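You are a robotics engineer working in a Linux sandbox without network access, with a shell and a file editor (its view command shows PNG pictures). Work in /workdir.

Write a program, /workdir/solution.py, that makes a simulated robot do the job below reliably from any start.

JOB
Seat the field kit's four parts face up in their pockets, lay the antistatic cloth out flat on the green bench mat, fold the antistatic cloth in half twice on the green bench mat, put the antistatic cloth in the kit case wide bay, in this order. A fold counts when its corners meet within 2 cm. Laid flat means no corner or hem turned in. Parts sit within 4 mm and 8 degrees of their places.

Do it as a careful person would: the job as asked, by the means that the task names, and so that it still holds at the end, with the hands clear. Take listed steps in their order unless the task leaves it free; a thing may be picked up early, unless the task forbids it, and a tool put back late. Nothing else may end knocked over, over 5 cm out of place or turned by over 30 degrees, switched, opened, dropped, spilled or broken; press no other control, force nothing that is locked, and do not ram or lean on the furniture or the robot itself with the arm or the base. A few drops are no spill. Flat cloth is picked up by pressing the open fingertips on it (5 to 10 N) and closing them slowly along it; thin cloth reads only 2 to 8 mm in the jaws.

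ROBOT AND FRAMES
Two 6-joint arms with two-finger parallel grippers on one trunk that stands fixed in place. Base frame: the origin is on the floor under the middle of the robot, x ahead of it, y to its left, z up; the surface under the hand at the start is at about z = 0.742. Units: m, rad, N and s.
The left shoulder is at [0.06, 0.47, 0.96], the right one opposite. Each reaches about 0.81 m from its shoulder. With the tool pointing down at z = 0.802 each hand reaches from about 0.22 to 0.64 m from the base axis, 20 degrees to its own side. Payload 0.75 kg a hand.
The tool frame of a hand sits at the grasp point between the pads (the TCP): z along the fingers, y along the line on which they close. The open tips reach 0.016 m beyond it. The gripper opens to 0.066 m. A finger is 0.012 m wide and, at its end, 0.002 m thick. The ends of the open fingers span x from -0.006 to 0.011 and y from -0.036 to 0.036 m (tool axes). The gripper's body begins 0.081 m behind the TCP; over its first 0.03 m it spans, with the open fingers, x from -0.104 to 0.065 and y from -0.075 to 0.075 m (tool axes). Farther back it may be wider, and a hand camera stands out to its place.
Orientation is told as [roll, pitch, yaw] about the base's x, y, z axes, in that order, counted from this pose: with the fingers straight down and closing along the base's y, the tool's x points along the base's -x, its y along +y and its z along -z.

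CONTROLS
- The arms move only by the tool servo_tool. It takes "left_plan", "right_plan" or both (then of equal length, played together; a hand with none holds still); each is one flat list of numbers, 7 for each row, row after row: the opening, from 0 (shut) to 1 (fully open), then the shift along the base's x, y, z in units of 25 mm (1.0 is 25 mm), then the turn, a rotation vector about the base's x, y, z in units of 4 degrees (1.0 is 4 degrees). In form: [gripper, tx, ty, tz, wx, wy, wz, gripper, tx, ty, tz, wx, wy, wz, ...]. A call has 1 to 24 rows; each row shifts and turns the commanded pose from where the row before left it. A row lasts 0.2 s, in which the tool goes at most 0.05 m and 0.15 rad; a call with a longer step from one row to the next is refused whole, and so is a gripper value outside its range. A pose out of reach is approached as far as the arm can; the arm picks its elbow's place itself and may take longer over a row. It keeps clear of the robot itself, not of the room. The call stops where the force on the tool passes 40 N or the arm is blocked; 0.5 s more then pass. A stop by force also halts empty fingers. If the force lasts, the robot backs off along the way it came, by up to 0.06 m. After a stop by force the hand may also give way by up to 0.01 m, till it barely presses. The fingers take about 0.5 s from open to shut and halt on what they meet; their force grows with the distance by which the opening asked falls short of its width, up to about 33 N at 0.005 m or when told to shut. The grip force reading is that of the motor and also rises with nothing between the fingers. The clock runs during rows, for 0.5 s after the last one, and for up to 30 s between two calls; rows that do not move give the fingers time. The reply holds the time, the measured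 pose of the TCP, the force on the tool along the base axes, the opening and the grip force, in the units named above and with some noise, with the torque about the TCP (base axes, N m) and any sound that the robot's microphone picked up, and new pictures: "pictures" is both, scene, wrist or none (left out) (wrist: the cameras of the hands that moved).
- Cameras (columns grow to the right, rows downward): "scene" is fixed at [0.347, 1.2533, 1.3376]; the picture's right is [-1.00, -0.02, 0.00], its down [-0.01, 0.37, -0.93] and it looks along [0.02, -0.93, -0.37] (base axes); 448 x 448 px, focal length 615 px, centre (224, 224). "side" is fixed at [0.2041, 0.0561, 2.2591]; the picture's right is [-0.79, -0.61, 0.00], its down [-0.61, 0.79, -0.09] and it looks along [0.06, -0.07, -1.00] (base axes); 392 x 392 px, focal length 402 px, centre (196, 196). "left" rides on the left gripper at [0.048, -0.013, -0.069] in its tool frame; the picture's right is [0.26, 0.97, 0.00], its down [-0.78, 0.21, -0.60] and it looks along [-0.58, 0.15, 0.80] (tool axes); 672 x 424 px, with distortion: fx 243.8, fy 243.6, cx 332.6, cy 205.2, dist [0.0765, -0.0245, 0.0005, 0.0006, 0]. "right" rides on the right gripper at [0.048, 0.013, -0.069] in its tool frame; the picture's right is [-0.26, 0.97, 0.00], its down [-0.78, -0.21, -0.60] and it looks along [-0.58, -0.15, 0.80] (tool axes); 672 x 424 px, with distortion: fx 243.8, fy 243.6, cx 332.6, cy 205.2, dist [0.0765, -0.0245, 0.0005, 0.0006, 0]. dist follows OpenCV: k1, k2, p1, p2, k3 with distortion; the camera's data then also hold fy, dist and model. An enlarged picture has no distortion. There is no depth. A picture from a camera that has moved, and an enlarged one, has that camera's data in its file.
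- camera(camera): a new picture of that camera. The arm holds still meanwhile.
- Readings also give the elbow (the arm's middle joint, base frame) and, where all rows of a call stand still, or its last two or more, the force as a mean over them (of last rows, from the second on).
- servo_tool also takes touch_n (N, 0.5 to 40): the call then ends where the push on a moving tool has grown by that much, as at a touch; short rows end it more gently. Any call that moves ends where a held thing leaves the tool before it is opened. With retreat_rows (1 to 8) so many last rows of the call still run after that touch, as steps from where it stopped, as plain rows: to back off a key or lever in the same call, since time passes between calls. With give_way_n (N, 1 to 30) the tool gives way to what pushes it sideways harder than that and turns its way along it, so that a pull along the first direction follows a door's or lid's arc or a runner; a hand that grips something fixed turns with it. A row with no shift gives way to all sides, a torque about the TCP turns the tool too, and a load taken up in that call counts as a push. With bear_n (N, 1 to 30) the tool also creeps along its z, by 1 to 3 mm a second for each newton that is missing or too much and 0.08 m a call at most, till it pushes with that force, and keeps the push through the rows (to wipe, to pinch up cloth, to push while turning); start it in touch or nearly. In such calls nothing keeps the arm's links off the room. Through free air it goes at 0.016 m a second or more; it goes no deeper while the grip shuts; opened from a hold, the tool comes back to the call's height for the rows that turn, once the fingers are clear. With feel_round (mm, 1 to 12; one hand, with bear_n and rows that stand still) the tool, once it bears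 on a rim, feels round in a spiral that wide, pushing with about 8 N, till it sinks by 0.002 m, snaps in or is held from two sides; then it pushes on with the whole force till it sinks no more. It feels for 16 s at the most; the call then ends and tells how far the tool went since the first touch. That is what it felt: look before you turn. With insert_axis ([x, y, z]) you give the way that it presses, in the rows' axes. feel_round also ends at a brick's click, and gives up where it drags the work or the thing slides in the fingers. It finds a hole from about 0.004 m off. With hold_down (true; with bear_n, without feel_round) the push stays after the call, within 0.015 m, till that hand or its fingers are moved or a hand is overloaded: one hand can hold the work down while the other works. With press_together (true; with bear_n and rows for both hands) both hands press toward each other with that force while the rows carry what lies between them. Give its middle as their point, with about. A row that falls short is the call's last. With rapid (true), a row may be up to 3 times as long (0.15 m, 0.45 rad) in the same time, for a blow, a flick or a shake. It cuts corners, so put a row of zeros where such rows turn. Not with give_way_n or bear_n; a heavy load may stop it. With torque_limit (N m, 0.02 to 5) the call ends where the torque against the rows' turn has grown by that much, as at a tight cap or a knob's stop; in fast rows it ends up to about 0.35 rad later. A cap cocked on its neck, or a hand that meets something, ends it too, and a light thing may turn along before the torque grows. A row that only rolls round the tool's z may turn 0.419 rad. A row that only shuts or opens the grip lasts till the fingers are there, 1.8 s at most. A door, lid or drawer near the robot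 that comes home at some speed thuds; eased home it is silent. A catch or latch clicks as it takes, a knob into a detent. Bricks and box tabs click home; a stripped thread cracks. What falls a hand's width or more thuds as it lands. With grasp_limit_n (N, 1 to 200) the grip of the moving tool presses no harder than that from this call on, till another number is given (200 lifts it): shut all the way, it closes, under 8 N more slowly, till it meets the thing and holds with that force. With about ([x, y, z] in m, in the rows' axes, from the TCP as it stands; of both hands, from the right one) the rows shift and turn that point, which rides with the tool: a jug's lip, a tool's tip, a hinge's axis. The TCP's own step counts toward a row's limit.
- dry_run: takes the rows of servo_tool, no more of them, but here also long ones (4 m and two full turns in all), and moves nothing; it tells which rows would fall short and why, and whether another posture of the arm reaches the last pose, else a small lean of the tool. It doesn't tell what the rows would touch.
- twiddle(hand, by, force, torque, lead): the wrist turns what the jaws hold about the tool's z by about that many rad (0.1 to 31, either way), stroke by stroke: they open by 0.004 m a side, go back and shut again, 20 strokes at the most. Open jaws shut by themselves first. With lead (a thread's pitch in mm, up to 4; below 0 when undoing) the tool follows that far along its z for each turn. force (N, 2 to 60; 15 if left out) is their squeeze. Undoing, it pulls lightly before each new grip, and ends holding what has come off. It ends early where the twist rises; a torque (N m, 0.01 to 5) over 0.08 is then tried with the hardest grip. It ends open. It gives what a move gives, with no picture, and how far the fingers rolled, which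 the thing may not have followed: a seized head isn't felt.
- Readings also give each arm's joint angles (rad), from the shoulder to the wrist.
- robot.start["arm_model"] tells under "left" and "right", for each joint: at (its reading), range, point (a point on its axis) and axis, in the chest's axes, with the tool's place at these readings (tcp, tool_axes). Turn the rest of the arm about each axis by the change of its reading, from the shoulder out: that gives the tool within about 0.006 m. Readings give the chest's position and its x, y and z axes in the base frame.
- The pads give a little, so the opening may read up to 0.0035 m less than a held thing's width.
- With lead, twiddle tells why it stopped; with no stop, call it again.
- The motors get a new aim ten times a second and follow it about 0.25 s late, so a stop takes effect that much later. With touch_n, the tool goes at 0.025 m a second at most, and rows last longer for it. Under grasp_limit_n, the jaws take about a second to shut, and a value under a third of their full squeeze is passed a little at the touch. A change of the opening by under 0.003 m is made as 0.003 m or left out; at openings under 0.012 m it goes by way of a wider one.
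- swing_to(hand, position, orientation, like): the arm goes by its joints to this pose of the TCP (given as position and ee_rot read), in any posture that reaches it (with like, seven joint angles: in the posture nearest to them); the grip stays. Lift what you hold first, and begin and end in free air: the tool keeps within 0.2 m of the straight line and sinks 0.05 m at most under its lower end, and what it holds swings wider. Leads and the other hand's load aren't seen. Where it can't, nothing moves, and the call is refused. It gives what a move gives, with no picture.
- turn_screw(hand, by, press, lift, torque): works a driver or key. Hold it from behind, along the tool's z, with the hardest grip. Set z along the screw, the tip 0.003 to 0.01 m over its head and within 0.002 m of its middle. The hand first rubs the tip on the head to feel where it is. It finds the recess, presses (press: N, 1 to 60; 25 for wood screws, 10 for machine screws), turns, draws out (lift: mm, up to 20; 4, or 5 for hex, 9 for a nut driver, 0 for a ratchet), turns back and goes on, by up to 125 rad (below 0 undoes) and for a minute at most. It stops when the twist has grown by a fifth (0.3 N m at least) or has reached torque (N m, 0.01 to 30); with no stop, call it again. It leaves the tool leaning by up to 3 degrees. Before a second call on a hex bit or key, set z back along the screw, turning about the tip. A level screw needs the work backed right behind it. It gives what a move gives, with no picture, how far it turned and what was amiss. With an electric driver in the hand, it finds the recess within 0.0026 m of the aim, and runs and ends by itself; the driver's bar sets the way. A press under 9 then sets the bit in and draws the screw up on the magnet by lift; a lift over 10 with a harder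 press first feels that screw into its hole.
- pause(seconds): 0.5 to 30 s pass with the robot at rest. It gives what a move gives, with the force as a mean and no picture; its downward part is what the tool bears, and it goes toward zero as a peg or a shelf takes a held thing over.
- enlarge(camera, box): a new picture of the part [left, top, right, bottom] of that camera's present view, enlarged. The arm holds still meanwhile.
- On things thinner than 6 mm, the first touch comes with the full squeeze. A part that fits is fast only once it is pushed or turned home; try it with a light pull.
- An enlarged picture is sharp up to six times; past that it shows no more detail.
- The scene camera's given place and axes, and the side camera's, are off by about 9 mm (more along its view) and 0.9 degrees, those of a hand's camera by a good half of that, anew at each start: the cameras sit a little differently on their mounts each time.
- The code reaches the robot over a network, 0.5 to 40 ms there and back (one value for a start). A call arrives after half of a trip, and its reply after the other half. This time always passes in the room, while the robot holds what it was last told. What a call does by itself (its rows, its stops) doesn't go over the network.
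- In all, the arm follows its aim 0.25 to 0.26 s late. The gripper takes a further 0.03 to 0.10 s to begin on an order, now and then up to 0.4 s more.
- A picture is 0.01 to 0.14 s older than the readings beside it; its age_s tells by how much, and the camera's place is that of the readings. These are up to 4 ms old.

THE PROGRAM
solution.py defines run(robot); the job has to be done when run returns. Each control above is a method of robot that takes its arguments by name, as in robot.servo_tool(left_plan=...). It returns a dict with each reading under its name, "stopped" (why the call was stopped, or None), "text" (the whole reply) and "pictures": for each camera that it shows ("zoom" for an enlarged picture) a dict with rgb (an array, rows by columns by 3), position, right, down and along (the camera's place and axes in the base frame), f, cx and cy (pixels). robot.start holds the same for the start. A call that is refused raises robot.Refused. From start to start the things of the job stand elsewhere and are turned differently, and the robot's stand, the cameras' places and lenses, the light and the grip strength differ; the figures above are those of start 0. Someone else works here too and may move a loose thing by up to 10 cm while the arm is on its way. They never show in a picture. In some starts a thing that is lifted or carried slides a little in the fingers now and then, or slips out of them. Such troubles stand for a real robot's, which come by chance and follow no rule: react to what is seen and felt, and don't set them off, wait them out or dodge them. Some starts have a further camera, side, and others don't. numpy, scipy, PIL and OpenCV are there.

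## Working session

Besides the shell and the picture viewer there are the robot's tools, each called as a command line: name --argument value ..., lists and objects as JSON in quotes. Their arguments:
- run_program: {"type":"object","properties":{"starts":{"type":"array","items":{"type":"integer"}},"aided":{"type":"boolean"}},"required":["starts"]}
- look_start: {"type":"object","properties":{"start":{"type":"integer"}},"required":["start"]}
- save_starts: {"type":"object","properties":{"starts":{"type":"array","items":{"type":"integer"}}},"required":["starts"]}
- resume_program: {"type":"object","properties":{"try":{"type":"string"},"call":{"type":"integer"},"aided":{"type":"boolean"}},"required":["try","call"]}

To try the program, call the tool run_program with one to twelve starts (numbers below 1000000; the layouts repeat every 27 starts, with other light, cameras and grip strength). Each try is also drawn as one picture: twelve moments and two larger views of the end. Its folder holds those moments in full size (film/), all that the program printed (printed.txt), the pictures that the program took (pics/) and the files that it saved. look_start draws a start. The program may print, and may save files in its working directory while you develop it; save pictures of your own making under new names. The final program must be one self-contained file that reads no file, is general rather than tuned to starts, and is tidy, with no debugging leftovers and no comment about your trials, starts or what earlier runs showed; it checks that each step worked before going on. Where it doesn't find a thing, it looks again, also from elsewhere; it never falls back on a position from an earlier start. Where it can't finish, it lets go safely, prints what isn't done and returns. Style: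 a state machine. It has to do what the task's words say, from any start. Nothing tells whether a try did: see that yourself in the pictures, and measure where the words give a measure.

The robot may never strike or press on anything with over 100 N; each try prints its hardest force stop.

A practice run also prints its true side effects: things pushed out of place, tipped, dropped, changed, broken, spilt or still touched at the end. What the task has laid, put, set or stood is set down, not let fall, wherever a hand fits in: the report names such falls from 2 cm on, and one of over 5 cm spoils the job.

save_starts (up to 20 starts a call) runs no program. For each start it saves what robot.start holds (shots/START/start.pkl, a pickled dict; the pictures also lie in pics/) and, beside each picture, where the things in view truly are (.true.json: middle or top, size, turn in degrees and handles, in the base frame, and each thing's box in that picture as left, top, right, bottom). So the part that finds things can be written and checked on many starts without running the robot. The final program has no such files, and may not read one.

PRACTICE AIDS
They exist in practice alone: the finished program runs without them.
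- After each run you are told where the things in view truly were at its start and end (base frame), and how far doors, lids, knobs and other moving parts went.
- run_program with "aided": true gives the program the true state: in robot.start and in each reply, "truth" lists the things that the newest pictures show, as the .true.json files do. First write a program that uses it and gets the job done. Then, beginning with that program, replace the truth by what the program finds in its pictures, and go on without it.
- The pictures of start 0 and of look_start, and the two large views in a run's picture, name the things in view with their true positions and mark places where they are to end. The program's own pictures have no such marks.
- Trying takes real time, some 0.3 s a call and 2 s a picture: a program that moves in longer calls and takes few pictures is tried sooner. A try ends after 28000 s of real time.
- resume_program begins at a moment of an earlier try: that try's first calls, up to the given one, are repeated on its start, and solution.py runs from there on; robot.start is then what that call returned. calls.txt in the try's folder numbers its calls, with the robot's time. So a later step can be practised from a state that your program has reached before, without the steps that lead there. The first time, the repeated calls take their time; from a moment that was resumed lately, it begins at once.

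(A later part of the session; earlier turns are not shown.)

```bash
cd /workdir && cat src/70_fold.py
```

```text
# ---------------------------------------------------------------- folding

def free_corner(view, mat, guess, outwards):
    """The cloth's corner that lies on the mat near the guess and points outwards, or None if it isn't in view."""
    chart = Chart(guess - 0.075, guess + 0.075, mat.level + 0.002, 0.0007)
    rgb, shown = chart.draw(view)
    cloth = grow(shrink(cloth_mask(rgb) & shown, 1), 1)
    cells = np.vstack([np.zeros((0, 2))] + [outline(patch) for patch in blobs(cloth, 600)])
    points = chart.places(cells)
    tip = np.argmax(points @ outwards) if len(cells) else None
    cv2.imwrite('c%d.png' % len(W.robot.log), np.uint8(np.clip(rgb * shown[..., None], 0, 255))[::-1, ::-1, ::-1])  # dev
    if tip is None or not shrink(np.pad(shown, 1), 5)[1:-1, 1:-1][tuple(cells[tip, ::-1].astype(int))]:
        return None
    return points[tip]


def layer_edges(view, mat, start, along, inward):
    """How far inward of a line the cloth's outline and its top layer's edge run.

    Seen aslant from outside, the top layer begins with a sharp rise in brightness. Where an edge arches
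    up it seems farther in, so its outermost stretches count.
    """
    depths = np.arange(-0.03, 0.06, 0.0005)
    places = start + np.arange(0, 0.07, 0.001)[:, None, None] * along + depths[:, None] * inward
    rgb, shown = view.colours(np.dstack([places, np.full(places.shape[:2], mat.level + 0.003)]))
    cloth = shrink(cloth_mask(rgb) & shown, 1)
    bright = np.log(smooth(rgb[..., 0], 1.0) + 5)
    rise = (np.roll(bright, -2, 1) - np.roll(bright, 2, 1)) * (np.cumsum(cloth, 1) > 5) * shrink(shown, 4)
    rise[:, -2:] = 0
    rims, rows = cloth.argmax(1), np.arange(len(cloth))
    usable = cloth.any(1) & shown[rows, np.maximum(rims - 6, 0)] & shown[rows, np.minimum(rims + 40, len(depths) - 1)]
    if usable.sum() < 20:
        raise Trouble("the cloth's edge isn't in view")
    edges = np.where(rise.max(1) > X.band, rise.argmax(1), rims)
    return [np.percentile(depths[found[usable]], 30) for found in (rims, edges)]


def corner_layers(rig, arm, mat, corner, ways):
    """Looks at a corner from outside. Tells how far inside it the outline and the top layer lie, along both ways in."""
    axes = tool_axes(heading(ways.sum(0)), 0.4)
    eye = at(corner + 0.01 * ways.sum(0), mat.level) - 0.2 * axes @ unit([-0.18, 0, 1])
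    arm.opening = FULL_OPENING
    rig.travel({arm: (eye + axes @ (arm.TIP - arm.mount[0]), axes)})
    view = rig.look(arm)
    first = layer_edges(view, mat, corner + 0.025 * ways[1], ways[1], ways[0])
    second = layer_edges(view, mat, corner + (max(first[1], 0) + 0.015) * ways[0], ways[0], ways[1])
    log('layers', arm.name, np.array([first, second]).T.ravel() * 1e3, corner, ways[0], K())
    return np.array([first, second]).T


def rub(rig, arm, mat, spot, shift, force):
    """Presses the fingertips lightly on the top layer and slides it by the shift."""
    tip, axes = within_reach(arm, at(spot, mat.level + 0.014), arm.yaw, mat)
    arm.opening = 0.014
    rig.move({arm: [(tip + 0.03 * UP, axes), (tip, axes)]}, 0.12)
    rig.move({arm: [(tip - 0.014 * UP, axes)]}, 0.03)
    rig.grip({arm: arm.opening}, 6, bear_n=force)
    start, led = arm.pose()[0], np.zeros(3)
    for _ in range(12):
        behind = at(shift - (arm.pose()[0] - start)[:2], 0)
        if behind[:2] @ unit(shift) < 0.0015:
            break
        lead = behind * min(0.8, 0.006 / np.linalg.norm(behind))
        led += lead
        rig.shift({arm: [(arm.opening, lead / 2)] * 2}, bear_n=force)
    slid = (arm.pose()[0] - start) * [1, 1, 0]
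    rig.shift({arm: [(arm.opening, 0.7 * (slid - led) + 0.004 * UP)] + [(arm.opening, 0.012 * UP)] * 3})
    log('rub', arm.name, shift * 1e3, slid * 1e3, led * 1e3, (start - tip) * 1e3)


def even_out(rig, mat, corners):
    """Draws the strip's top layer out till its corners lie on the lower ones. Tells whether they do."""
    along = unit(corners[rig.left] - corners[rig.right])
    good = 0
    for count, arm in enumerate((rig.left, rig.right) * 5):
        ways = np.array([-left_of(along), -arm.side * along])
        rim, top = corner_layers(rig, arm, mat, corners[arm], ways)
        short = np.where(top - rim > 0.003, top - rim, np.minimum(rim + 0.003, 0)) - [0.001, X.shy * (arm is rig.left)]
        short[1] = max(short[1], 0)
        good = good + 1 if abs(short).max() < X.even else 0
        if good == 2:
            return True
        if not good:
            arm.yaw = heading(ways.sum(0))
            rub(rig, arm, mat, corners[arm] + (np.maximum(top, rim) + 0.028) @ ways, -short @ ways, X.rub + 0.3 * count)
    return False


def fold_once(rig, mat, shape):
    """Hangs the cloth from its near hem, lays the free half down and brings the hem back onto its end.

    Returns where the free half's corners lie.
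    """
    left, right = rig.arms
    corners = dict(zip(rig.arms, shape.corners()))
    along = unit(corners[left] - corners[right])
    held = take_up(rig, mat, {
        arm: [Pinch(shape.edge_near(corners[arm] - arm.side * X.inset1 * along)[0], -left_of(along), bite)
              for bite in (0.022, 0.028, 0.034)] for arm in rig.arms})
    if not held:
        raise Trouble("the hem can't be taken up")
    pair = Pair(rig, mat, held)
    insets = {arm: arm.side * (corners[arm] - held[arm].spot) @ along for arm in rig.arms}
    pair.span = span = distance(held[left].spot, held[right].spot) + X.stretch
    depth = CLOTH_SIDE - np.mean([pinch.depth for pinch in held.values()])
    place = Frame(mat.near + 0.025, np.clip(-0.14, mat.right + 0.195, mat.left - 0.195), 0)
    body = pair.centre - 0.08 * left_of(along)

    def station(forward, height, pitch=0.0, aside=0.0):
        return place.to_base([forward, aside]), height, np.pi / 2, (pitch, pitch)
    pair.carry([((pair.centre + body) / 2, 0.12, pair.angle), (body, 0.25, pair.angle), (body, depth + 0.03, pair.angle),
                station(-0.035, depth + 0.03)], 0.14)
    rig.grip({left: 0, right: 0}, 3)
    pair.carry([station(-0.035, depth + 0.005), station(0.055, depth - 0.03), station(0.195, 0.21, 0.35), station(0.265, 0.11, X.rev)], 0.1)
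    ends, found = {arm: place.to_base([0, arm.side * CLOTH_SIDE / 2]) for arm in rig.arms}, {}
    pair.carry([station(0.17, 0.15, 0.3)], 0.1)
    for arm, aside in itertools.product(rig.arms, (0.03, 0.06)):
        if found.get(arm) is None:
            pair.carry([station(0.08, 0.135, 0.1, arm.side * aside)], 0.1)
            found[arm] = free_corner(rig.look(arm), mat, ends[arm], np.array([-1, arm.side]))
    log('ends', found[left], found[right], K())
    if found[left] is None or found[right] is None:
        raise Trouble("the cloth's free corners aren't to be seen")
    along = unit(found[left] - found[right])
    inward = -left_of(along)
    goals = {arm: found[arm] + (held[arm].depth + X.out1) * inward - arm.side * insets[arm] * along for arm in rig.arms}
    goal, angle = (goals[left] + goals[right]) / 2, heading(along)
    pair.span, pitch = np.clip(distance(goals[left], goals[right]), span - 0.006, span), (X.pitch1, X.pitch1)
    pair.carry([(goal + 0.045 * inward, 0.1, angle, (0.3, 0.3)), (goal + 0.015 * inward, 0.04, angle, pitch)], 0.08)
    pair.arrive(goal, 0.014, angle, pitch)
    peek(rig, right, 'placed1')  # dev
    let_go(rig, rig.arms, -inward)
    return found


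def take_open_corner(rig, mat, corner, ways):
    """Scoops up the strip's open corner, and looks that no layer stays behind on the mat."""
    arm, diagonal = rig.right, unit(ways.sum(0))
    arm.opening = FULL_OPENING
    rig.travel({arm: within_reach(arm, at(corner, mat.level + 0.07), heading(left_of(diagonal)), mat)})
    found = free_corner(rig.look(arm), mat, corner, -diagonal)
    log('corner', corner, found, K())
    corner = corner if found is None or distance(found, corner) > 0.02 else found
    X.pics = dict(pictures='wrist')  # dev
    held = take_up(rig, mat, {arm: [Pinch(corner, diagonal, X.bite2, X.margin2, X.shove)]}, X.lift3, X.leanK)
    X.pics = {}  # dev
    if held:
        behind = corner + np.mgrid[0.002:0.012:0.001, 0.002:0.012:0.001].T @ ways
        rgb, shown = rig.look(arm).colours(np.dstack([behind, np.full(behind.shape[:2], mat.level + 0.002)]))
        log('behind', (cloth_mask(rgb) & shown).sum(), shown.sum(), K())
        if (cloth_mask(rgb) & shown).sum() <= 0.5 * shown.sum():
            return held[arm]
    raise Trouble("the strip's corner can't be taken up with both layers")


def fold_again(rig, mat, shape):
    """Takes the strip's left end, tows the other end within reach of both hands and turns the first over onto it.

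    Returns where the lowest layer's corner lies, and the ways into the packet from there.
    """
    left, right = rig.arms
    near_left, near_right, far_right, far_left = shape.corners()
    inward = unit(near_right - near_left)
    along = left_of(inward)
    grasp = take_open_corner(rig, mat, near_left, np.array([along, inward]))
    edge = shape.edge_near(far_left - 0.02 * along)[0]
    held = take_up(rig, mat, {left: [Pinch(edge, inward, X.biteM + more, 0.008) for more in (0, 0.006, 0.012)]}, X.lift3)
    if not held:
        raise Trouble("the strip's end can't be taken up")
    pair = Pair(rig, mat, {right: grasp, **held})
    inset = grasp.depth / np.sqrt(2)
    pair.span = (held[left].spot - grasp.spot) @ along - X.slack
    tow = max(0.0, min(mat.left - 0.185, X.endy) - near_right[1])
    corner, twist = near_right - tow * inward, np.pi / 4

    def station(forward, height, pitch=(0.4, -0.3), splay=0.1, turned=1.0):
        return (corner - (inset + forward) * inward + (inset + pair.span / 2) * along, height, heading(along),
                pitch, (0.0, splay), (0.0, -turned * twist))
    length = CLOTH_SIDE - 2 * inset
    pair.carry([(pair.centre, 0.06, pair.angle, (0.2, -0.1), (0.0, 0.3), (0.0, -twist / 2)),
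                station(length - 0.6 * tow - 0.01, 0.13, splay=0.4), station(length - 0.03, 0.13, splay=0.4),
                station(0.19, 0.14, splay=0.3), station(0.08, 0.125)], 0.08)
    found = free_corner(rig.look(right), mat, corner, inward - along)
    log('end', corner, found, K())
    if found is None:
        raise Trouble("the strip's free corner isn't to be seen")
    inward = unit(found - (corner - (CLOTH_SIDE + 0.1) * inward))
    corner, along = found, left_of(inward)
    pair.carry([station(0.05, 0.1, (0.2, -0.45), 0.35, 1.3), station(X.backM, X.highM, (0.2, -0.55), 0.45, 1.5)], 0.08)
    peek(rig, right, 'M down'); scene_zoom(rig, at(corner + 0.07 * (along - inward), mat.level + 0.03), 0.26)  # dev
    rig.grip({left: 0.05})
    rig.move({left: [shifted(left, 0.05 * UP), shifted(left, at(-0.12 * inward, 0.14))]})
    outwards = unit(inward - along)
    axes = leaned(tool_axes(heading(left_of(outwards)), grasp.tilt / 2), outwards, X.pitchK)
    goal = at(corner - (grasp.depth + X.out2) * outwards, mat.level + X.highK), axes
    rig.move({right: [(goal[0] + at(-0.004 * outwards, 0.015), axes), goal]}, 0.06)
    rig.settle({right: goal}, 0.0015, 4)
    peek(rig, right, 'placed'); scene_zoom(rig, at(corner + 0.07 * (along - inward), mat.level + 0.03), 0.26)  # dev
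    let_go(rig, [right], outwards, 0.022, 0.04)
    return corner, np.array([along, -inward])


def stow(rig, mat, shape):
    """Takes the packet by its closed corner and draws it low over the case's rim into the bay."""
    arm = rig.left
    corners = shape.corners()
    inward = unit(corners[1] - corners[3])
    edge = shape.edge_near(corners[3])[0]
    held = take_up(rig, mat, {arm: [Pinch(edge, inward, bite, 0.008) for bite in (X.biteC, X.biteC + 0.008)]})
    if not held:
        raise Trouble("the packet can't be taken up")
    start, bay = held[arm].held, mat.case.to_base(BAY_CENTRE)
    diagonal = direction(mat.case.yaw + np.pi / 4)
    goal = bay + diagonal * (distance(start, corners.mean(0)) + 0.004)
    stations = [(start + 0.03 * unit(goal - start), X.high * 0.7), (start + 0.09 * direction(X.way), X.high), (goal - 0.09 * diagonal, X.high),
                (goal - 0.03 * diagonal, 0.055), (goal, 0.022)]
    for point, height in stations:
        if rig.move({arm: [within_reach(arm, at(point, mat.level + height), arm.yaw, mat)]}, 0.08) or arm.gap < EMPTY_JAWS:
            raise Trouble("the packet didn't come along")
        scene_zoom(rig, arm.pose()[0] - 0.04 * UP - at(0.05 * diagonal, 0), 0.33); log('stow', K())  # dev
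    let_go(rig, [arm], 0.3 * diagonal, 0.02)
    return bay


def is_strip(shape):
    return 0.42 < shape.cover < 0.56


def is_packet(shape):
    return 0.2 < shape.cover < 0.33


def lies_in_bay(shape, mat):
    log('bay?', outside(mat.case, shape.points, BAY_HALF, BAY_CENTRE).max())
    return outside(mat.case, shape.points, BAY_HALF, BAY_CENTRE).max() < 0.008
```

```bash
cd /workdir && cat src/50_pinch.py
```

```text
# ---------------------------------------------------------------- taking up cloth

GRIPPER_BODY = np.array([[x, y * side, -0.097] for x, y in ((-0.104, 0.04), (0.0, 0.075), (0.065, 0.05)) for side in (1, -1)])
LEAST_HAND_GAP = 0.012
EMPTY_JAWS = 0.0012
PRESS_ON_CLOTH = 6.5
KIT_HEIGHT = 0.042


def leaned(axes, towards, angle):
    """The tool with its body leaning towards a level direction."""
    return turn(np.cross(UP, at(unit(towards), 0)) * angle) @ axes


def outside(frame, points, half, centre=0.0):
    """How far the points lie outside an oblong; negative within it."""
    return (abs(frame.to_local(points)[..., :2] - centre) - half).max(-1)


def headroom(mat, tip, axes):
    """How far the gripper's body stays above the bench, and above the case with the parts in it."""
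    points = tip + GRIPPER_BODY @ axes.T
    return (points[:, 2] - mat.level - KIT_HEIGHT * (outside(mat.case, points, CASE.size[:2] / 2) < 0.025)).min()


def bare_for_fingers(mat, points):
    return bool(np.all((outside(mat.case, points, CASE.size[:2] / 2) > 0.012) | (outside(mat.case, points, BAY_HALF, BAY_CENTRE) < -0.012)))


def within_reach(arm, tip, yaw, mat, leans=()):
    """The pose nearest to the wanted one that the arm reaches with the gripper's body clear."""
    bearing = arm.bearing(tip)
    outwards = direction(bearing)
    changes = sorted(itertools.product(np.arange(-0.6, 1.5, 0.05), (0, 0.3, 0.6, 1.0)), key=lambda c: abs(c[0]) + c[1])
    for shortfall in np.arange(0, 0.4, 0.01):
        for tilt, untwist in changes:
            axes = tool_axes(bearing + np.clip(yaw - bearing, untwist - 2.9, 2.9 - untwist))
            for towards, angle in (*leans, (-outwards, tilt)):
                axes = leaned(axes, towards, angle)
            point = tip - at(outwards, 0) * shortfall
            rise = max(0, 0.008 - headroom(mat, point, axes))
            if rise < 0.012 + shortfall and arm.reaches(point + rise * UP, axes):
                return point + rise * UP, axes
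    raise Trouble("the %s hand can't get there" % arm.name)


def shifted(arm, shift):
    """The tool's pose moved by the shift, leaning back or falling short as its reach demands."""
    tip, axes = arm.pose()
    outwards = direction(arm.bearing(tip))
    for shortfall, tilt in itertools.product(np.arange(0, 0.1, 0.01), np.arange(0, 0.3, 0.05)):
        pose = tip + shift - at(outwards, 0) * shortfall, leaned(axes, -outwards, tilt)
        if arm.reaches(*pose):
            return pose
    return tip + shift, axes


class Pinch:
    """Cloth is taken at an edge: the inner finger lands a bite inside it and the outer one a margin outside.

    With a margin the outer finger sweeps the edge up, with all its layers, while the inner one stays put.
    Without one both fingers stand on the cloth and gather its top layer.
    """

    def __init__(self, edge, inward, bite, margin=0.006, shove=0.0):
        self.edge, self.inward, self.bite, self.margin = edge, unit(inward), bite, margin
        self.scoops, self.shove = margin > 0, shove
        self.opening = self.yaw = self.tilt = self.closing = self.pose = self.held = self.spot = self.depth = None

    def plan(self, arm, mat, lean=0.0):
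        """Finds a pose with both fingertips on the level and room to press. Tells whether there is one."""
        bearing = arm.bearing(self.edge)
        off_line = wrap(bearing - heading(self.inward) - np.pi / 2, np.pi)
        choices = itertools.product(np.arange(0, min(0.7, abs(off_line)) + 0.01, 0.1),
                                    np.arange(lean, 0.76, 0.05))
        for twist, tilt in sorted(choices, key=lambda choice: 2 * choice[0] + choice[1]):
            self.yaw = bearing - off_line + twist * np.sign(off_line)
            self.closing = direction(heading(self.inward) + twist * np.sign(off_line))
            margin = self.margin + 0.005 * np.tan(twist) * self.scoops
            self.opening = self.bite + margin
            tip, axes = at(self.edge + self.closing * (self.bite - margin) / 2, mat.level), tool_axes(self.yaw, tilt)
            if (all(arm.reaches(tip + axes[:, 2] * depth, axes) for depth in (0.02, -0.05))
                    and arm.joints_for(tip, axes)[2] > 0.62 and headroom(mat, tip, axes) > 0.006
                    and bare_for_fingers(mat, self.edge + np.outer([-margin, self.bite], self.closing))):
                self.pose, self.tilt = (tip + 0.006 * UP, leaned(axes, -self.closing, self.roll(0))), tilt
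                return True
        return False

    def roll(self, share):
        """The lean that keeps the outer finger on the mat when this share of the opening is closed."""
        return self.scoops * min((X.thick - X.sink * share) / (self.opening * (1 - share) + 0.002), X.maxroll)

    def roll_rows(self, arm, angle, shift=np.zeros(3), count=2):
        spin = np.cross(at(self.closing, 0), UP) * angle
        return [(arm.opening, (shift + 1e-4 * UP - np.cross(spin, self.pose[1] @ arm.TIP)) / count, spin / count)] * count

    def slide(self):
        return at(self.closing, 0) * self.opening / 2 * self.scoops


def plan_pinches(rig, mat, pinches, least_lean=0.0):
    """Plans the pinches so that the two grippers stay apart. Tells whether that works."""
    for lean in np.arange(least_lean, 0.72, 0.05):
        if not all(pinch.plan(arm, mat, lean) for arm, pinch in pinches.items()):
            return False
        poses = [[(pinches[arm].pose[0] + shift, pinches[arm].pose[1]) for shift in (0.03 * UP, pinches[arm].slide())]
                 if arm in pinches else [arm.pose()] for arm in rig.arms]
        if min(hand_gap(*pair) for pair in itertools.product(*poses)) > LEAST_HAND_GAP:
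            return True
    return False


def close_on_cloth(rig, pinches):
    """Presses the open fingers down, then in turns slides each tool as its pinch asks and shuts it a little."""
    force = X.force
    start = {arm: arm.pose()[0] for arm in pinches}
    rig.grip({arm: arm.opening for arm in pinches}, 7, bear_n=force)
    pressed = {arm: arm.pose()[0] for arm in pinches}  # dev
    led = {arm: np.zeros(3) for arm in pinches}
    count = int(np.ceil(max(pinch.opening for pinch in pinches.values()) / X.step))
    track = {arm: [] for arm in pinches}  # dev

    def slid(arm):
        return (arm.pose()[0] - start[arm]) * [1, 1, 0]
    for step in range(count - 1):
        for attempt in range(X.attempts):
            rows = {}
            for arm, pinch in pinches.items():
                way = at(pinch.closing, 0)
                behind = way * pinch.shove + pinch.slide() * (step + 1) / (count - 0.5) - slid(arm)
                lead = np.clip(behind @ way, 0, 0.006) * way + X.across * (behind - (behind @ way) * way)
                if attempt and np.linalg.norm(lead) < 0.002:
                    continue
                lead += way * X.lead * pinch.scoops * (step == 0)
                led[arm] += lead
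                roll = pinch.roll((step + 0.5) / count) - pinch.roll(max(step - 0.5, 0) / count)
                rows[arm] = pinch.roll_rows(arm, roll * (not attempt), lead)
            if rows and rig.shift(rows, bear_n=force):
                led = {arm: slid(arm) for arm in pinches}
                rig.grip({arm: arm.opening for arm in pinches}, 4, bear_n=force)
        rig.shift({arm: [(pinch.opening * (1 - (step + 1) / count) * (step < count - 2), np.zeros(3))]
                   for arm, pinch in pinches.items()}, **X.pics)
        for arm in pinches: track[arm].append(int(round(slid(arm)[:2] @ pinches[arm].closing * 1e3)))  # dev
    for arm, pinch in pinches.items():
        pinch.held = arm.pose()[0][:2]
        pinch.spot = start[arm][:2] + pinch.closing * pinch.opening / 2
        pinch.depth = (pinch.spot - pinch.edge) @ pinch.closing
        log('slid', arm.name, (pressed[arm] - start[arm])[:2] @ pinch.closing, slid(arm)[:2] @ pinch.closing, pinch.opening / 2 + pinch.shove, 'across', cross(pinch.closing, slid(arm)), X.force, X.thick, pinch.depth, track[arm])
    rig.shift({arm: [(0, at(0.6 * (slid(arm) - led[arm]), 0.008))] + [(0, 3e-5 * UP)] * 2 for arm in pinches})


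def take_up(rig, mat, choices, lift=0.035, lean=0.0):
    """Tries each arm's pinches in turn till all hold cloth. Returns the pinches that hold, or None."""
    waiting, held = {arm: list(pinches) for arm, pinches in choices.items()}, {}
    heights = 0.09, 0.025
    while waiting and all(waiting.values()):
        pinches = {arm: rest.pop(0) for arm, rest in waiting.items()}
        if X.vary: X.force, X.thick = X.vary()  # dev
        if not plan_pinches(rig, mat, pinches, lean):
            log('no pose')
            break

        def above(height):
            return {arm: (pinch.pose[0] + height * UP, pinch.pose[1]) for arm, pinch in pinches.items()}
        for arm, pinch in pinches.items():
            arm.opening, arm.yaw = pinch.opening, pinch.yaw
            draw([(pinch.pose[0][:2], arm.yaw, pinch.opening)])
        if rig.move({arm: [above(height)[arm] for height in heights] for arm in pinches}, 0.2):
            break
        heights = 0.025,
        rig.settle(above(0.018), 0.002, 2)
        rig.move({arm: [pose] for arm, pose in above(0).items()}, 0.06)
        rig.settle(above(0), 0.0015, 4)
        close_on_cloth(rig, pinches)
        rig.move({arm: [(at(pinch.held, mat.level + lift), pinch.pose[1])] for arm, pinch in pinches.items()}, 0.06)
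        for arm, pinch in pinches.items():
            log('P', arm.name, 'scoop' if pinch.scoops else 'ridge', pinch.bite, 'tilt %.2f' % np.arccos(-pinch.pose[1][2, 2]), arm.gap, 'OK' if arm.gap > EMPTY_JAWS else 'fail')
            if arm.gap > EMPTY_JAWS:
                held[arm] = pinch
                del waiting[arm]
    if waiting:
        let_go(rig, list(choices))
        return None
    return held


def let_go(rig, arms, away=(0.0, 0.0), opening=0.028, clear=0.012):
    """Opens the fingers while drawing them away from the cloth's edge, and lifts the hands once they are clear of it."""
    for arm in arms:
        arm.opening = opening
    rig.move({arm: [shifted(arm, at(away, 0) * 0.012)] for arm in arms}, 0.03)
    rig.grip({arm: opening for arm in arms})
    rig.move({arm: [shifted(arm, at(away, 0) * clear + height * UP) for height in (0.02, 0.07)] for arm in arms}, 0.12)


class Pair:
    """Both hands with cloth between them, moved as one. Its angle is that of the line from right to left."""

    def __init__(self, rig, mat, held):
        self.rig, self.mat = rig, mat
        left, right = (held[arm].held for arm in rig.arms)
        self.centre, self.span = (left + right) / 2, distance(left, right)
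        self.angle = np.pi / 2 + wrap(heading(left - right) - np.pi / 2)
        self.twists = {arm: arm.yaw - self.angle for arm in rig.arms}

    def poses(self, centre, height, angle, pitch=(0.0, 0.0), splay=(0.0, 0.0), turns=(0.0, 0.0)):
        """Pitch leans the tools' bodies to the left of the line; splay leans them apart, more so where needed."""
        along = direction(angle)
        for more in np.arange(0, 1.0, 0.1):
            poses = {arm: within_reach(arm, at(centre + along * arm.side * self.span / 2, self.mat.level + height),
                                       angle + self.twists[arm] + own_turn, self.mat,
                                       [(along * arm.side, own_splay + more), (left_of(along), own_pitch)])
                     for arm, own_pitch, own_splay, own_turn in zip(self.rig.arms, pitch, splay, turns)}
            if hand_gap(*poses.values()) > LEAST_HAND_GAP:
                return poses
        raise Trouble("the hands have no room side by side")

    def carry(self, stations, speed):
        poses = [self.poses(*station) for station in stations]
        stop = self.rig.move({arm: [pose[arm] for pose in poses] for arm in self.rig.arms}, speed)
        if stop:
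            raise Trouble("carrying the cloth: " + stop)
        if min(arm.gap for arm in self.rig.arms) < EMPTY_JAWS:
            raise Trouble("the cloth slipped out of a hand")

    def arrive(self, *station):
        poses = self.poses(*station)
        self.rig.move({arm: [pose] for arm, pose in poses.items()}, 0.05)
        self.rig.settle(poses, 0.0015, 4)


def put_cloth_down(rig, mat):
    """Whatever cloth the hands still hold is brought over the mat, lowered and let go."""
    holding = [arm for arm in rig.arms if arm.opening == 0 and arm.gap > EMPTY_JAWS]
    empty = [arm for arm in rig.arms if arm not in holding]
    for arm in empty:
        arm.opening = FULL_OPENING
        rig.move({arm: [shifted(arm, 0.06 * UP)]})
        rig.move({arm: [parked(arm)]})
    if holding:
        tips = np.array([arm.pose()[0] for arm in holding])
        middle = tips.mean(0)
        over = at(np.clip(middle[:2], mat.centre - [0.1, 0.1], mat.centre + [0.0, 0.05]), middle[2]) - middle
        for shift in (over, (mat.level + 0.025 - tips[:, 2].min()) * UP):
            rig.move({arm: [shifted(arm, shift)] for arm in holding}, 0.1)
        let_go(rig, holding)
```

```bash
cd /workdir && cat src/80_job.py src/dev_draw.py src/dev_log.py && cat src/30_rig.py
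```

```text
# ---------------------------------------------------------------- the state machine

class Job:
    """Each state does or checks one step and returns the next state. After trouble the hands let go and look anew."""

    MOST_VISITS = {"calibrate": 4, "seat_part": 14, "check_kit": 6, "spread": 70, "fold_once": 10, "fold_again": 9, "stow": 5}
    STEPS = ("seating the parts", "laying the cloth flat", "folding it once", "folding it again", "stowing it")

    def __init__(self, robot):
        self.robot, self.rig = robot, Rig(robot)
        self.mat = self.kit = self.spreader = self.shape = self.guess = None
        self.loose, self.steps_done, self.visits = list(PARTS), 0, {}

    def run(self):
        state = self.calibrate
        while state:
            name = state.__name__
            self.visits[name] = self.visits.get(name, 0) + 1
            if self.visits[name] > self.MOST_VISITS.get(name, 80):
                break
            log('STATE', name)
            try:
                state = state()
            except (Trouble, self.robot.Refused) as trouble:
                print("%s: %s" % (name, str(trouble)[:70]))
                log('TROUBLE', trouble)
                state = self.recover(state)
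        self.clear_hands()
        print("not done: " + ", ".join(self.STEPS[self.steps_done:]) if self.steps_done < len(self.STEPS) else "done")

    def recover(self, state):
        """Sets down what the hands hold. Returns the state that takes a fresh look."""
        at_kit = state in (self.seat_part, self.check_kit)
        try:
            if at_kit:
                self.kit.put_back(self.loose[0] if self.loose else None)
            elif self.mat:
                put_cloth_down(self.rig, self.mat)
        except (Trouble, self.robot.Refused) as trouble:
            print("letting go: %s" % trouble)
        return state if at_kit or not self.mat else self.check_cloth

    def clear_hands(self):
        for arm in self.rig.arms:
            arm.opening = FULL_OPENING
            if arm.pose()[0][2] < BENCH_HEIGHT + 0.12:
                self.rig.move({arm: [shifted(arm, 0.1 * UP)]})
            self.rig.move({arm: [parked(arm)]})

    def calibrate(self):
        self.mat = survey(self.rig, 0.15 * np.sin(2 * (self.visits["calibrate"] - 1)))
        self.kit, self.spreader = Kit(self.rig, self.mat), Spreader(self.rig, self.mat)
        self.guess = self.mat.centre + [-0.03, -0.35]
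        W.mat = self.mat; log('mat', self.mat.numbers(), self.mat.level)  # dev
        return self.seat_part

    def seat_part(self):
        self.kit.locate(self.loose)
        if self.kit.seat(self.loose[0]):
            self.loose.pop(0)
        return self.seat_part if self.loose else self.check_kit

    def check_kit(self):
        self.loose = self.kit.unseated()
        self.mat.case = self.kit.case.frame()
        W.hist.append('P%d' % self.visits.get('seat_part', 0)); log('KIT', [rel(p) for p in PARTS])  # dev
        if self.loose:
            return self.seat_part
        self.steps_done = max(self.steps_done, 1)
        return self.check_cloth

    def check_cloth(self):
        """Goes on from the furthest step that the cloth's shape bears out."""
        shape = self.shape = see_cloth(self.rig, self.mat, self.guess)
        self.guess = shape.centre
        report(self)  # dev
        if self.steps_done >= 4 and is_packet(shape):
            if lies_in_bay(shape, self.mat):
                self.steps_done = 5
                return None
            return self.stow if shape.centre[1] < self.mat.left - 0.05 else None
        if self.steps_done == 3 and is_strip(shape):
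            return self.fold_again
        folded, self.steps_done = self.steps_done >= 3 and shape.cover < 0.6, 1
        if shape.cover > 0.8 and lies_flat(shape, self.mat):
            self.steps_done = 2
            return self.fold_once
        return self.unfold if folded and shape.centre[1] < self.mat.left - 0.05 else self.spread

    def spread(self):
        self.guess = self.spreader.step(self.shape)
        return self.check_cloth

    def unfold(self):
        self.guess = self.spreader.unfold(self.shape)
        return self.check_cloth

    def fold_once(self):
        tag('fold1')  # dev
        self.guess, self.steps_done = fold_once(self.rig, self.mat, self.shape), 3
        tag('F1')  # dev
        return self.check_cloth

    def fold_again(self):
        tag('fold2')  # dev
        self.guess, self.steps_done = fold_again(self.rig, self.mat, self.shape), 4
        tag('F2')  # dev
        return self.check_cloth

    def stow(self):
        tag('stow')  # dev
        self.guess = stow(self.rig, self.mat, self.shape)
        tag('ST')  # dev
        return self.check_cloth


def run(robot):
    Job(robot).run()


class X: close=0.0004; attempts=2; across=0.9; step=0.006; margin2=0.009; lift2=0.015; lift3=0.02; aside=0.85; pitch2=(0.45,-0.85); lead=0.0025; sink=0.001; maxroll=0.3; pics={}; force=5; rev=0.7; pitch1=0.6; thick=0.002; inset1=0.025; out1=0.0; inset2=0.022; bite2=0.03; biteM=0.022; out2=0.0; biteC=0.036; high=0.1; way=1.0; stretch=0.002; shove=0.0; vary=None; band=0.11; rub=4; leanK=0.2; slack=0.004; pitchK=0.8; shy=0.004; even=0.005; endy=-0.1; backM=0.025; highM=0.06; highK=0.018
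def peek(rig,arm,what): rig.robot.camera(camera=arm.name); log('peek',what,K())
class W: k=0; tag='heap'; robot=None
def log(*a): W.robot.say(*a)
def tag(t): W.tag=t
def K(): return (np.array(W.robot.truth['antistatic cloth']['own_corners'])*1e3-[0,0,742]).round().astype(int).tolist() if 'antistatic cloth' in W.robot.truth else None
def spread():
    if not K(): return None
    k=np.array(K(),float); d=np.linalg.norm(k[:,None]-k,axis=-1); return np.sort(d[np.triu_indices(4,1)]).round().astype(int).tolist()
def charted(chart,rgb,mat): W.ch,W.im,W.mat=chart,np.clip(rgb,0,255).astype(np.uint8),mat
def seen(rig,sh):
    t=W.robot.truth.get('antistatic cloth'); W.title=W.tag+(' %.2f'%sh.cover if sh else '')
    if t:
        for p in t['own_corners']: cv2.circle(W.im,tuple(W.ch.cells(p).round().astype(int).tolist()),3,(0,0,255),-1)
        W.title+=' %.2f'%t['lies_open']
    if sh: log('SEEN',W.k+1,W.title,K(),[(round(np.degrees(t.angle))) for t in sh.tips])
    W.k+=1; draw()
def draw(marks=()):
    if not hasattr(W,'title'): return
    for p,line,o in marks:
        n=direction(line+np.pi/2)*o/2; cv2.line(W.im,*[tuple(W.ch.cells(q).round().astype(int).tolist()) for q in (p-n,p+n)],(255,255,0),2)
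    y0=int(W.ch.cells([0,W.mat.centre[1]-0.5])[0]); im=W.im[20:380,max(y0,0):y0+510][::-1,::-1].copy(); cv2.putText(im,W.title,(5,28),0,1.0,(255,0,0),2)
    cv2.imwrite('m%02d.png'%W.k,im[:,:,::-1])
def zoom(rig,a,p,size):
    v=rig.look(a); px=v.pixels(at(p,0.745)); r=size/2*243/np.linalg.norm(at(p,0.745)-v.position)
    if v.inside(px,5): rig.robot.enlarge(camera=a.name,box=[int(max(px[0]-r*1.58,0)),int(max(px[1]-r,0)),int(min(px[0]+r*1.58,671)),int(min(px[1]+r,423))])
def scene_zoom(rig,p,size):
    pic=rig.robot.start['pictures']['scene']; ax=np.array([pic['right'],pic['down'],pic['along']]); l=ax@(p-np.array(pic['position'])); c=l[:2]/l[2]*pic['f']+[pic['cx'],pic['cy']]; r=size/2*pic['f']/l[2]
    rig.robot.enlarge(camera='scene',box=[int(max(c[0]-r,0)),int(max(c[1]-r,0)),int(min(c[0]+r,447)),int(min(c[1]+r,447))])
def saved(rig,mat): W.robot.save(dict({a.name:(a.offsets,a.mount,a.gains,a.fingers) for a in rig.arms},mat=None if mat is None else [*mat.numbers(),mat.level]))
def guarded(body,resume=False):
    def run(robot):
        import traceback
        W.robot=robot=Logged(robot); W.hist=[]; W.mat=None; rig=None
        try:
            if resume: rig,mat=resumed(robot)
            else: rig=Rig(robot); mat=survey(rig); log('mat',mat.numbers(),mat.level)
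            W.mat=mat; mat.case=Frame(*mat.to_base([0.028,0.362]),mat.yaw); body(rig,mat)
        except Exception as e: log(traceback.format_exc() if not isinstance(e,Trouble) else e); W.hist.append('EXC '+repr(e)[:90])
        print(robot.t,*W.hist); saved(rig,W.mat)
    return run
def rel(part):
    T=W.robot.truth
    if part.name not in T: return None
    t,c=T[part.name],T['kit case']; p=Frame(*c['centre'][:2],np.radians(c['yaw']+180)).to_local(t['centre'])
    return [float(x) for x in [round(1e3*(p[0]-part.pocket[0]),1),round(1e3*(p[1]-part.pocket[1]),1),round(1e3*(p[2]-0.748-part.size[2]/2)),round(float(np.degrees(wrap(np.radians(t['yaw']-c['yaw']),part.period or 1e-9)))),t["tilt"]]]
def report(job):
    sh,rig=job.shape,job.rig
    if W.tag in('F1','F2','ST'):
        sp=spread(); W.hist.append('%s:%s'%(W.tag,sp and (sp[:2] if W.tag=='F1' else sp[-1]))); log('RES',W.tag,K(),(sh.corners()*1e3).round().astype(int).tolist(),round(sh.cover,3))
        if W.tag!='F1': scene_zoom(rig,at(sh.centre,job.mat.level+0.02),0.3)
        zoom(rig,rig.left if W.tag=='ST' else rig.right,sh.centre,0.4 if W.tag=='F1' else 0.3)
    else: W.hist.append(W.tag[0]+'%d'%min(sh.cover*10,9))


import pickle, time
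class Logged:
    def __init__(s,robot):
        s.robot=robot; s.start=robot.start; s.Refused=robot.Refused; s.log=[('start',{},robot.start,None)]; s.truth={}; s.f=open('log.txt','w'); s.upd(robot.start); s.t=0; s.t0=time.time()
    def upd(s,r):
        for t in r.get('truth',[]) or []: s.truth[t['name']]=t
    def __getattr__(s,name):
        def f(**kw):
            r=getattr(s.robot,name)(**kw); s.upd(r); s.t=r.get('time',s.t)
            s.log.append((name,kw,r,None))
            if r['stopped'] and 'as much as was asked' not in r['stopped']: s.say('STOP',r['stopped'][:200])
            return r
        return f
    def say(s,*a):
        with np.printoptions(precision=4,suppress=True,linewidth=200): print(len(s.log)-1,'t%.0f'%s.t,*[round(x,4) if isinstance(x,float) else x for x in a],file=s.f,flush=True)
    def save(s,extra=None):
        s.say('real',time.time()-s.t0)
        out=[]
        for n,kw,r,_ in s.log:
            r=dict(r); r['pictures']={c:dict(p,rgb=cv2.imencode('.jpg',p['rgb'],[1,97,cv2.IMWRITE_JPEG_SAMPLING_FACTOR,cv2.IMWRITE_JPEG_SAMPLING_FACTOR_444])[1]) for c,p in (r.get('pictures') or {}).items()}; out.append((n,kw,r))
        pickle.dump((out,extra),open('log.pkl','wb'))


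# ---------------------------------------------------------------- arms

HAND_BALLS = np.array([[0, 0, -0.02, 0.015], [0, 0, -0.06, 0.035], [0, 0, -0.11, 0.045], [0, 0.05, -0.11, 0.032],
                       [0, -0.05, -0.11, 0.032], [-0.075, 0, -0.12, 0.038], [0.046, 0, -0.095, 0.025],
                       [0, 0, -0.165, 0.045], [0, 0, -0.215, 0.045]])

FINGER_TIP = np.array([[-0.0025, 0, 0.016], [0.0074, 0, 0.016], [0.0074, 0.002, 0.016]])
FINGER_ROOT = np.array([[-0.03, 0, -0.075], [0.024, 0, -0.05], [0.026, 0.05, -0.055]])


class Arm:
    """One arm. Poses are those of the point between the fingertips, corrected by the calibration."""

    TIP = np.array([0.0025, 0.0, TIP_LENGTH])
    SLACK = np.array([0.002, 0.008, 0.005, 0.003, 0.004, 0.002])

    def __init__(self, name, start):
        self.name = name
        self.side = 1 if name == "left" else -1
        self.kin = Kinematics(start["arm_model"][name], np.array(start["chest position"]))
        self.offsets = np.zeros(6)
        self.trail = np.zeros(6)
        self.opening = FULL_OPENING
        self.yaw = 0.0
        self.gains = np.ones(3, np.float32)
        self.fingers = None
        self.read(start)
        position, axes = self.kin.forward(self.joints)
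        eye, eye_axes = self.told_eye(start["pictures"][name])
        self.told_mount = (eye - position) @ axes, axes.T @ eye_axes
        self.mount = self.told_mount

    @staticmethod
    def told_eye(picture):
        axes = np.array([picture["right"], picture["down"], picture["along"]]).T
        return np.array(picture["position"]), Rotation.from_matrix(axes).as_matrix()

    def read(self, reply):
        axes = Rotation.from_euler("xyz", reply[self.name + "_ee_rot"]).as_matrix() @ TOOL_DOWN
        self.joints = self.kin.inverse(np.array(reply[self.name + "_position"]), axes)
        self.gap = reply[self.name + "_finger_gap"]

    def pose(self):
        position, axes = self.kin.forward(self.joints + self.offsets)
        return position + axes @ self.TIP, axes

    def joints_for(self, tip, axes):
        return self.kin.inverse(tip - axes @ self.TIP, axes) - self.offsets

    def reaches(self, tip, axes):
        return self.kin.allows(self.joints_for(tip, axes))

    def bearing(self, point):
        return heading(np.asarray(point)[:2] - self.kin.shoulder[:2])

    def leaning(self, tip, yaw, least=0.0, most=0.8):
        """The most upright pose facing along yaw that reaches the point, or None."""
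        for tilt in np.arange(least, most + 0.01, 0.05):
            if self.reaches(tip, tool_axes(yaw, tilt)):
                return tip, tool_axes(yaw, tilt)
        return None

    def joints_at(self, picture):
        eye, eye_axes = self.told_eye(picture)
        axes = eye_axes @ self.told_mount[1].T
        return self.kin.inverse(eye - axes @ self.told_mount[0], axes)

    def eye(self, joints):
        position, axes = self.kin.forward(joints + self.offsets)
        return position + axes @ self.mount[0], axes @ self.mount[1]

    def view(self, picture):
        view = View(picture, *self.eye(self.joints_at(picture)))
        view.rgb = view.rgb * self.gains
        view.hidden = self.fingers if self.gap > 0.06 and self.fingers is not None else self.finger_wedges(picture)
        return view

    def finger_wedges(self, picture):
        """The parts of a picture that the fingers may cover at their present gap."""
        view = View(picture, *self.mount)
        mask = np.zeros(view.rgb.shape[:2], np.uint8)
        for side in (1, -1):
            points = (np.linspace(FINGER_TIP, FINGER_ROOT, 12).reshape(-1, 3) + [0, self.gap / 2, 0]) * [1, side, 1]
            cv2.fillConvexPoly(mask, cv2.convexHull(view.pixels(points).round().astype(np.int32)), 1)
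        return grow(mask, 3)

    def rows(self, poses, opening):
        """Servo rows through the poses; each joint is led by the slack that it trails with."""
        joints = self.joints
        position, axes = self.kin.forward(joints + self.SLACK * self.trail)
        rows = []
        for pose in poses:
            wanted = joints if pose is None else self.joints_for(*pose)
            self.trail = np.clip(self.trail + (wanted - joints) / 0.003, -1, 1)
            joints = wanted
            next_position, next_axes = self.kin.forward(joints + self.SLACK * self.trail)
            shift, spin = next_position - position, turn_vector(next_axes @ axes.T)
            shift *= min(1, 0.049 / (np.linalg.norm(shift) + 1e-9))
            spin *= min(1, 0.148 / (np.linalg.norm(spin) + 1e-9))
            position, axes = position + shift, turn(spin) @ axes
            rows += [opening / FULL_OPENING, *(shift / 0.025), *(spin / np.radians(4))]
        return [float(value) for value in rows]


def hand_gap(one, other):
    """The room between two grippers in these poses."""
    first, second = (tip + HAND_BALLS[:, :3] @ axes.T for tip, axes in (one, other))
    return (np.linalg.norm(first[:, None] - second, axis=-1) - HAND_BALLS[:, 3] - HAND_BALLS[:, 3:]).min()


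class Rig:
    """Both arms and the calls that move them."""

    ROW_TIME = 0.2
    MOST_ROWS = 24

    def __init__(self, robot):
        self.robot = robot
        self.left, self.right = Arm("left", robot.start), Arm("right", robot.start)
        self.arms = self.left, self.right

    def play(self, poses, **options):
        """Plays equally long lists of poses (None: stand still). Returns why it stopped, or None."""
        done, setbacks = 0, 0
        while done < len(next(iter(poses.values()))):
            plans = {arm.name + "_plan": arm.rows(path[done:done + self.MOST_ROWS], arm.opening)
                     for arm, path in poses.items()}
            reply = self.robot.servo_tool(**plans, **options)
            for arm in self.arms:
                arm.read(reply)
            if not reply["stopped"]:
                done += self.MOST_ROWS
                continue
            row = re.search(r"in row (\d+)", reply["stopped"])
            setbacks += 1
            if not row or setbacks > 2 or "left the tool" not in reply["stopped"]:
                return reply["stopped"]
            done += int(row.group(1)) - 1
        return None

    def shift(self, steps, **options):
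        """Plays plain rows, each an opening, a shift and perhaps a turn of the commanded pose."""
        def row(opening, shift, spin=np.zeros(3)):
            return [float(value) for value in (opening / FULL_OPENING, *(shift / 0.025), *(spin / np.radians(4)))]
        reply = self.robot.servo_tool(**options, **{arm.name + "_plan": sum((row(*step) for step in rows), [])
                                                    for arm, rows in steps.items()})
        for arm in self.arms:
            arm.read(reply)
        for arm, rows in steps.items():
            arm.opening = rows[-1][0]
        return reply["stopped"]

    def move(self, paths, speed=0.18, **options):
        """Moves the given arms together through their waypoints, in straight lines."""
        poses = {arm: [] for arm in paths}
        last = {arm: arm.pose() for arm in paths}
        for goals in zip(*paths.values()):
            steps = {arm: (goal[0] - last[arm][0], turn_vector(goal[1] @ last[arm][1].T))
                     for arm, goal in zip(paths, goals)}
            count = max(int(np.ceil(max(np.linalg.norm(shift) / (speed * self.ROW_TIME), np.linalg.norm(spin) / 0.12, 1)))
                        for shift, spin in steps.values())
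            for (arm, (shift, spin)), goal in zip(steps.items(), goals):
                tip, axes = last[arm]
                poses[arm] += [(tip + shift * s, turn(spin * s) @ axes) for s in np.arange(1, count + 1) / count]
                last[arm] = goal
        return self.play(poses, **options)

    def travel(self, goals, speed=0.22):
        """A move through free air. After a stop the hands rise a little and try once more."""
        if self.move({arm: [goal] for arm, goal in goals.items()}, speed):
            steps = {arm: 0.03 * (UP - at(direction(arm.bearing(arm.pose()[0])), 0)) for arm in goals}
            self.move({arm: [(arm.pose()[0] + step, arm.pose()[1])] for arm, step in steps.items()})
            stop = self.move({arm: [goal] for arm, goal in goals.items()}, speed / 2)
            if stop:
                raise Trouble("on the way: " + stop)

    def settle(self, goals, within=0.0015, tries=5):
        """Corrects what friction leaves between the tools and their goals."""
        for _ in range(tries):
            astray = {arm: [goal] for arm, goal in goals.items() if self.miss(arm, goal) > within}
            if not astray or self.move(astray):
                break

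    def creep(self, arm, tip, ways):
        """Goes the last millimetres only forwards along the ways, so that no joint turns back against its friction."""
        for _ in range(10):
            left = np.maximum(ways @ (tip - arm.pose()[0]), 0)
            left *= left > [X.close, X.close, 0.001]
            if not left.any() or self.shift({arm: [(arm.opening, 0.6 * left @ ways)]}):
                break
        return tip - arm.pose()[0]

    @staticmethod
    def miss(arm, goal):
        tip, axes = arm.pose()
        return max(np.linalg.norm(goal[0] - tip), 0.08 * np.linalg.norm(turn_vector(goal[1] @ axes.T)))

    def grip(self, openings, rows=1, **options):
        for arm, opening in openings.items():
            arm.opening = float(np.clip(opening, 0, FULL_OPENING))
        return self.play({arm: [None] * rows for arm in openings}, **options)

    def picture(self, arm):
        self.grip({arm: arm.opening})
        return self.robot.camera(camera=arm.name)["pictures"][arm.name]

    def look(self, arm):
        return arm.view(self.picture(arm))
```

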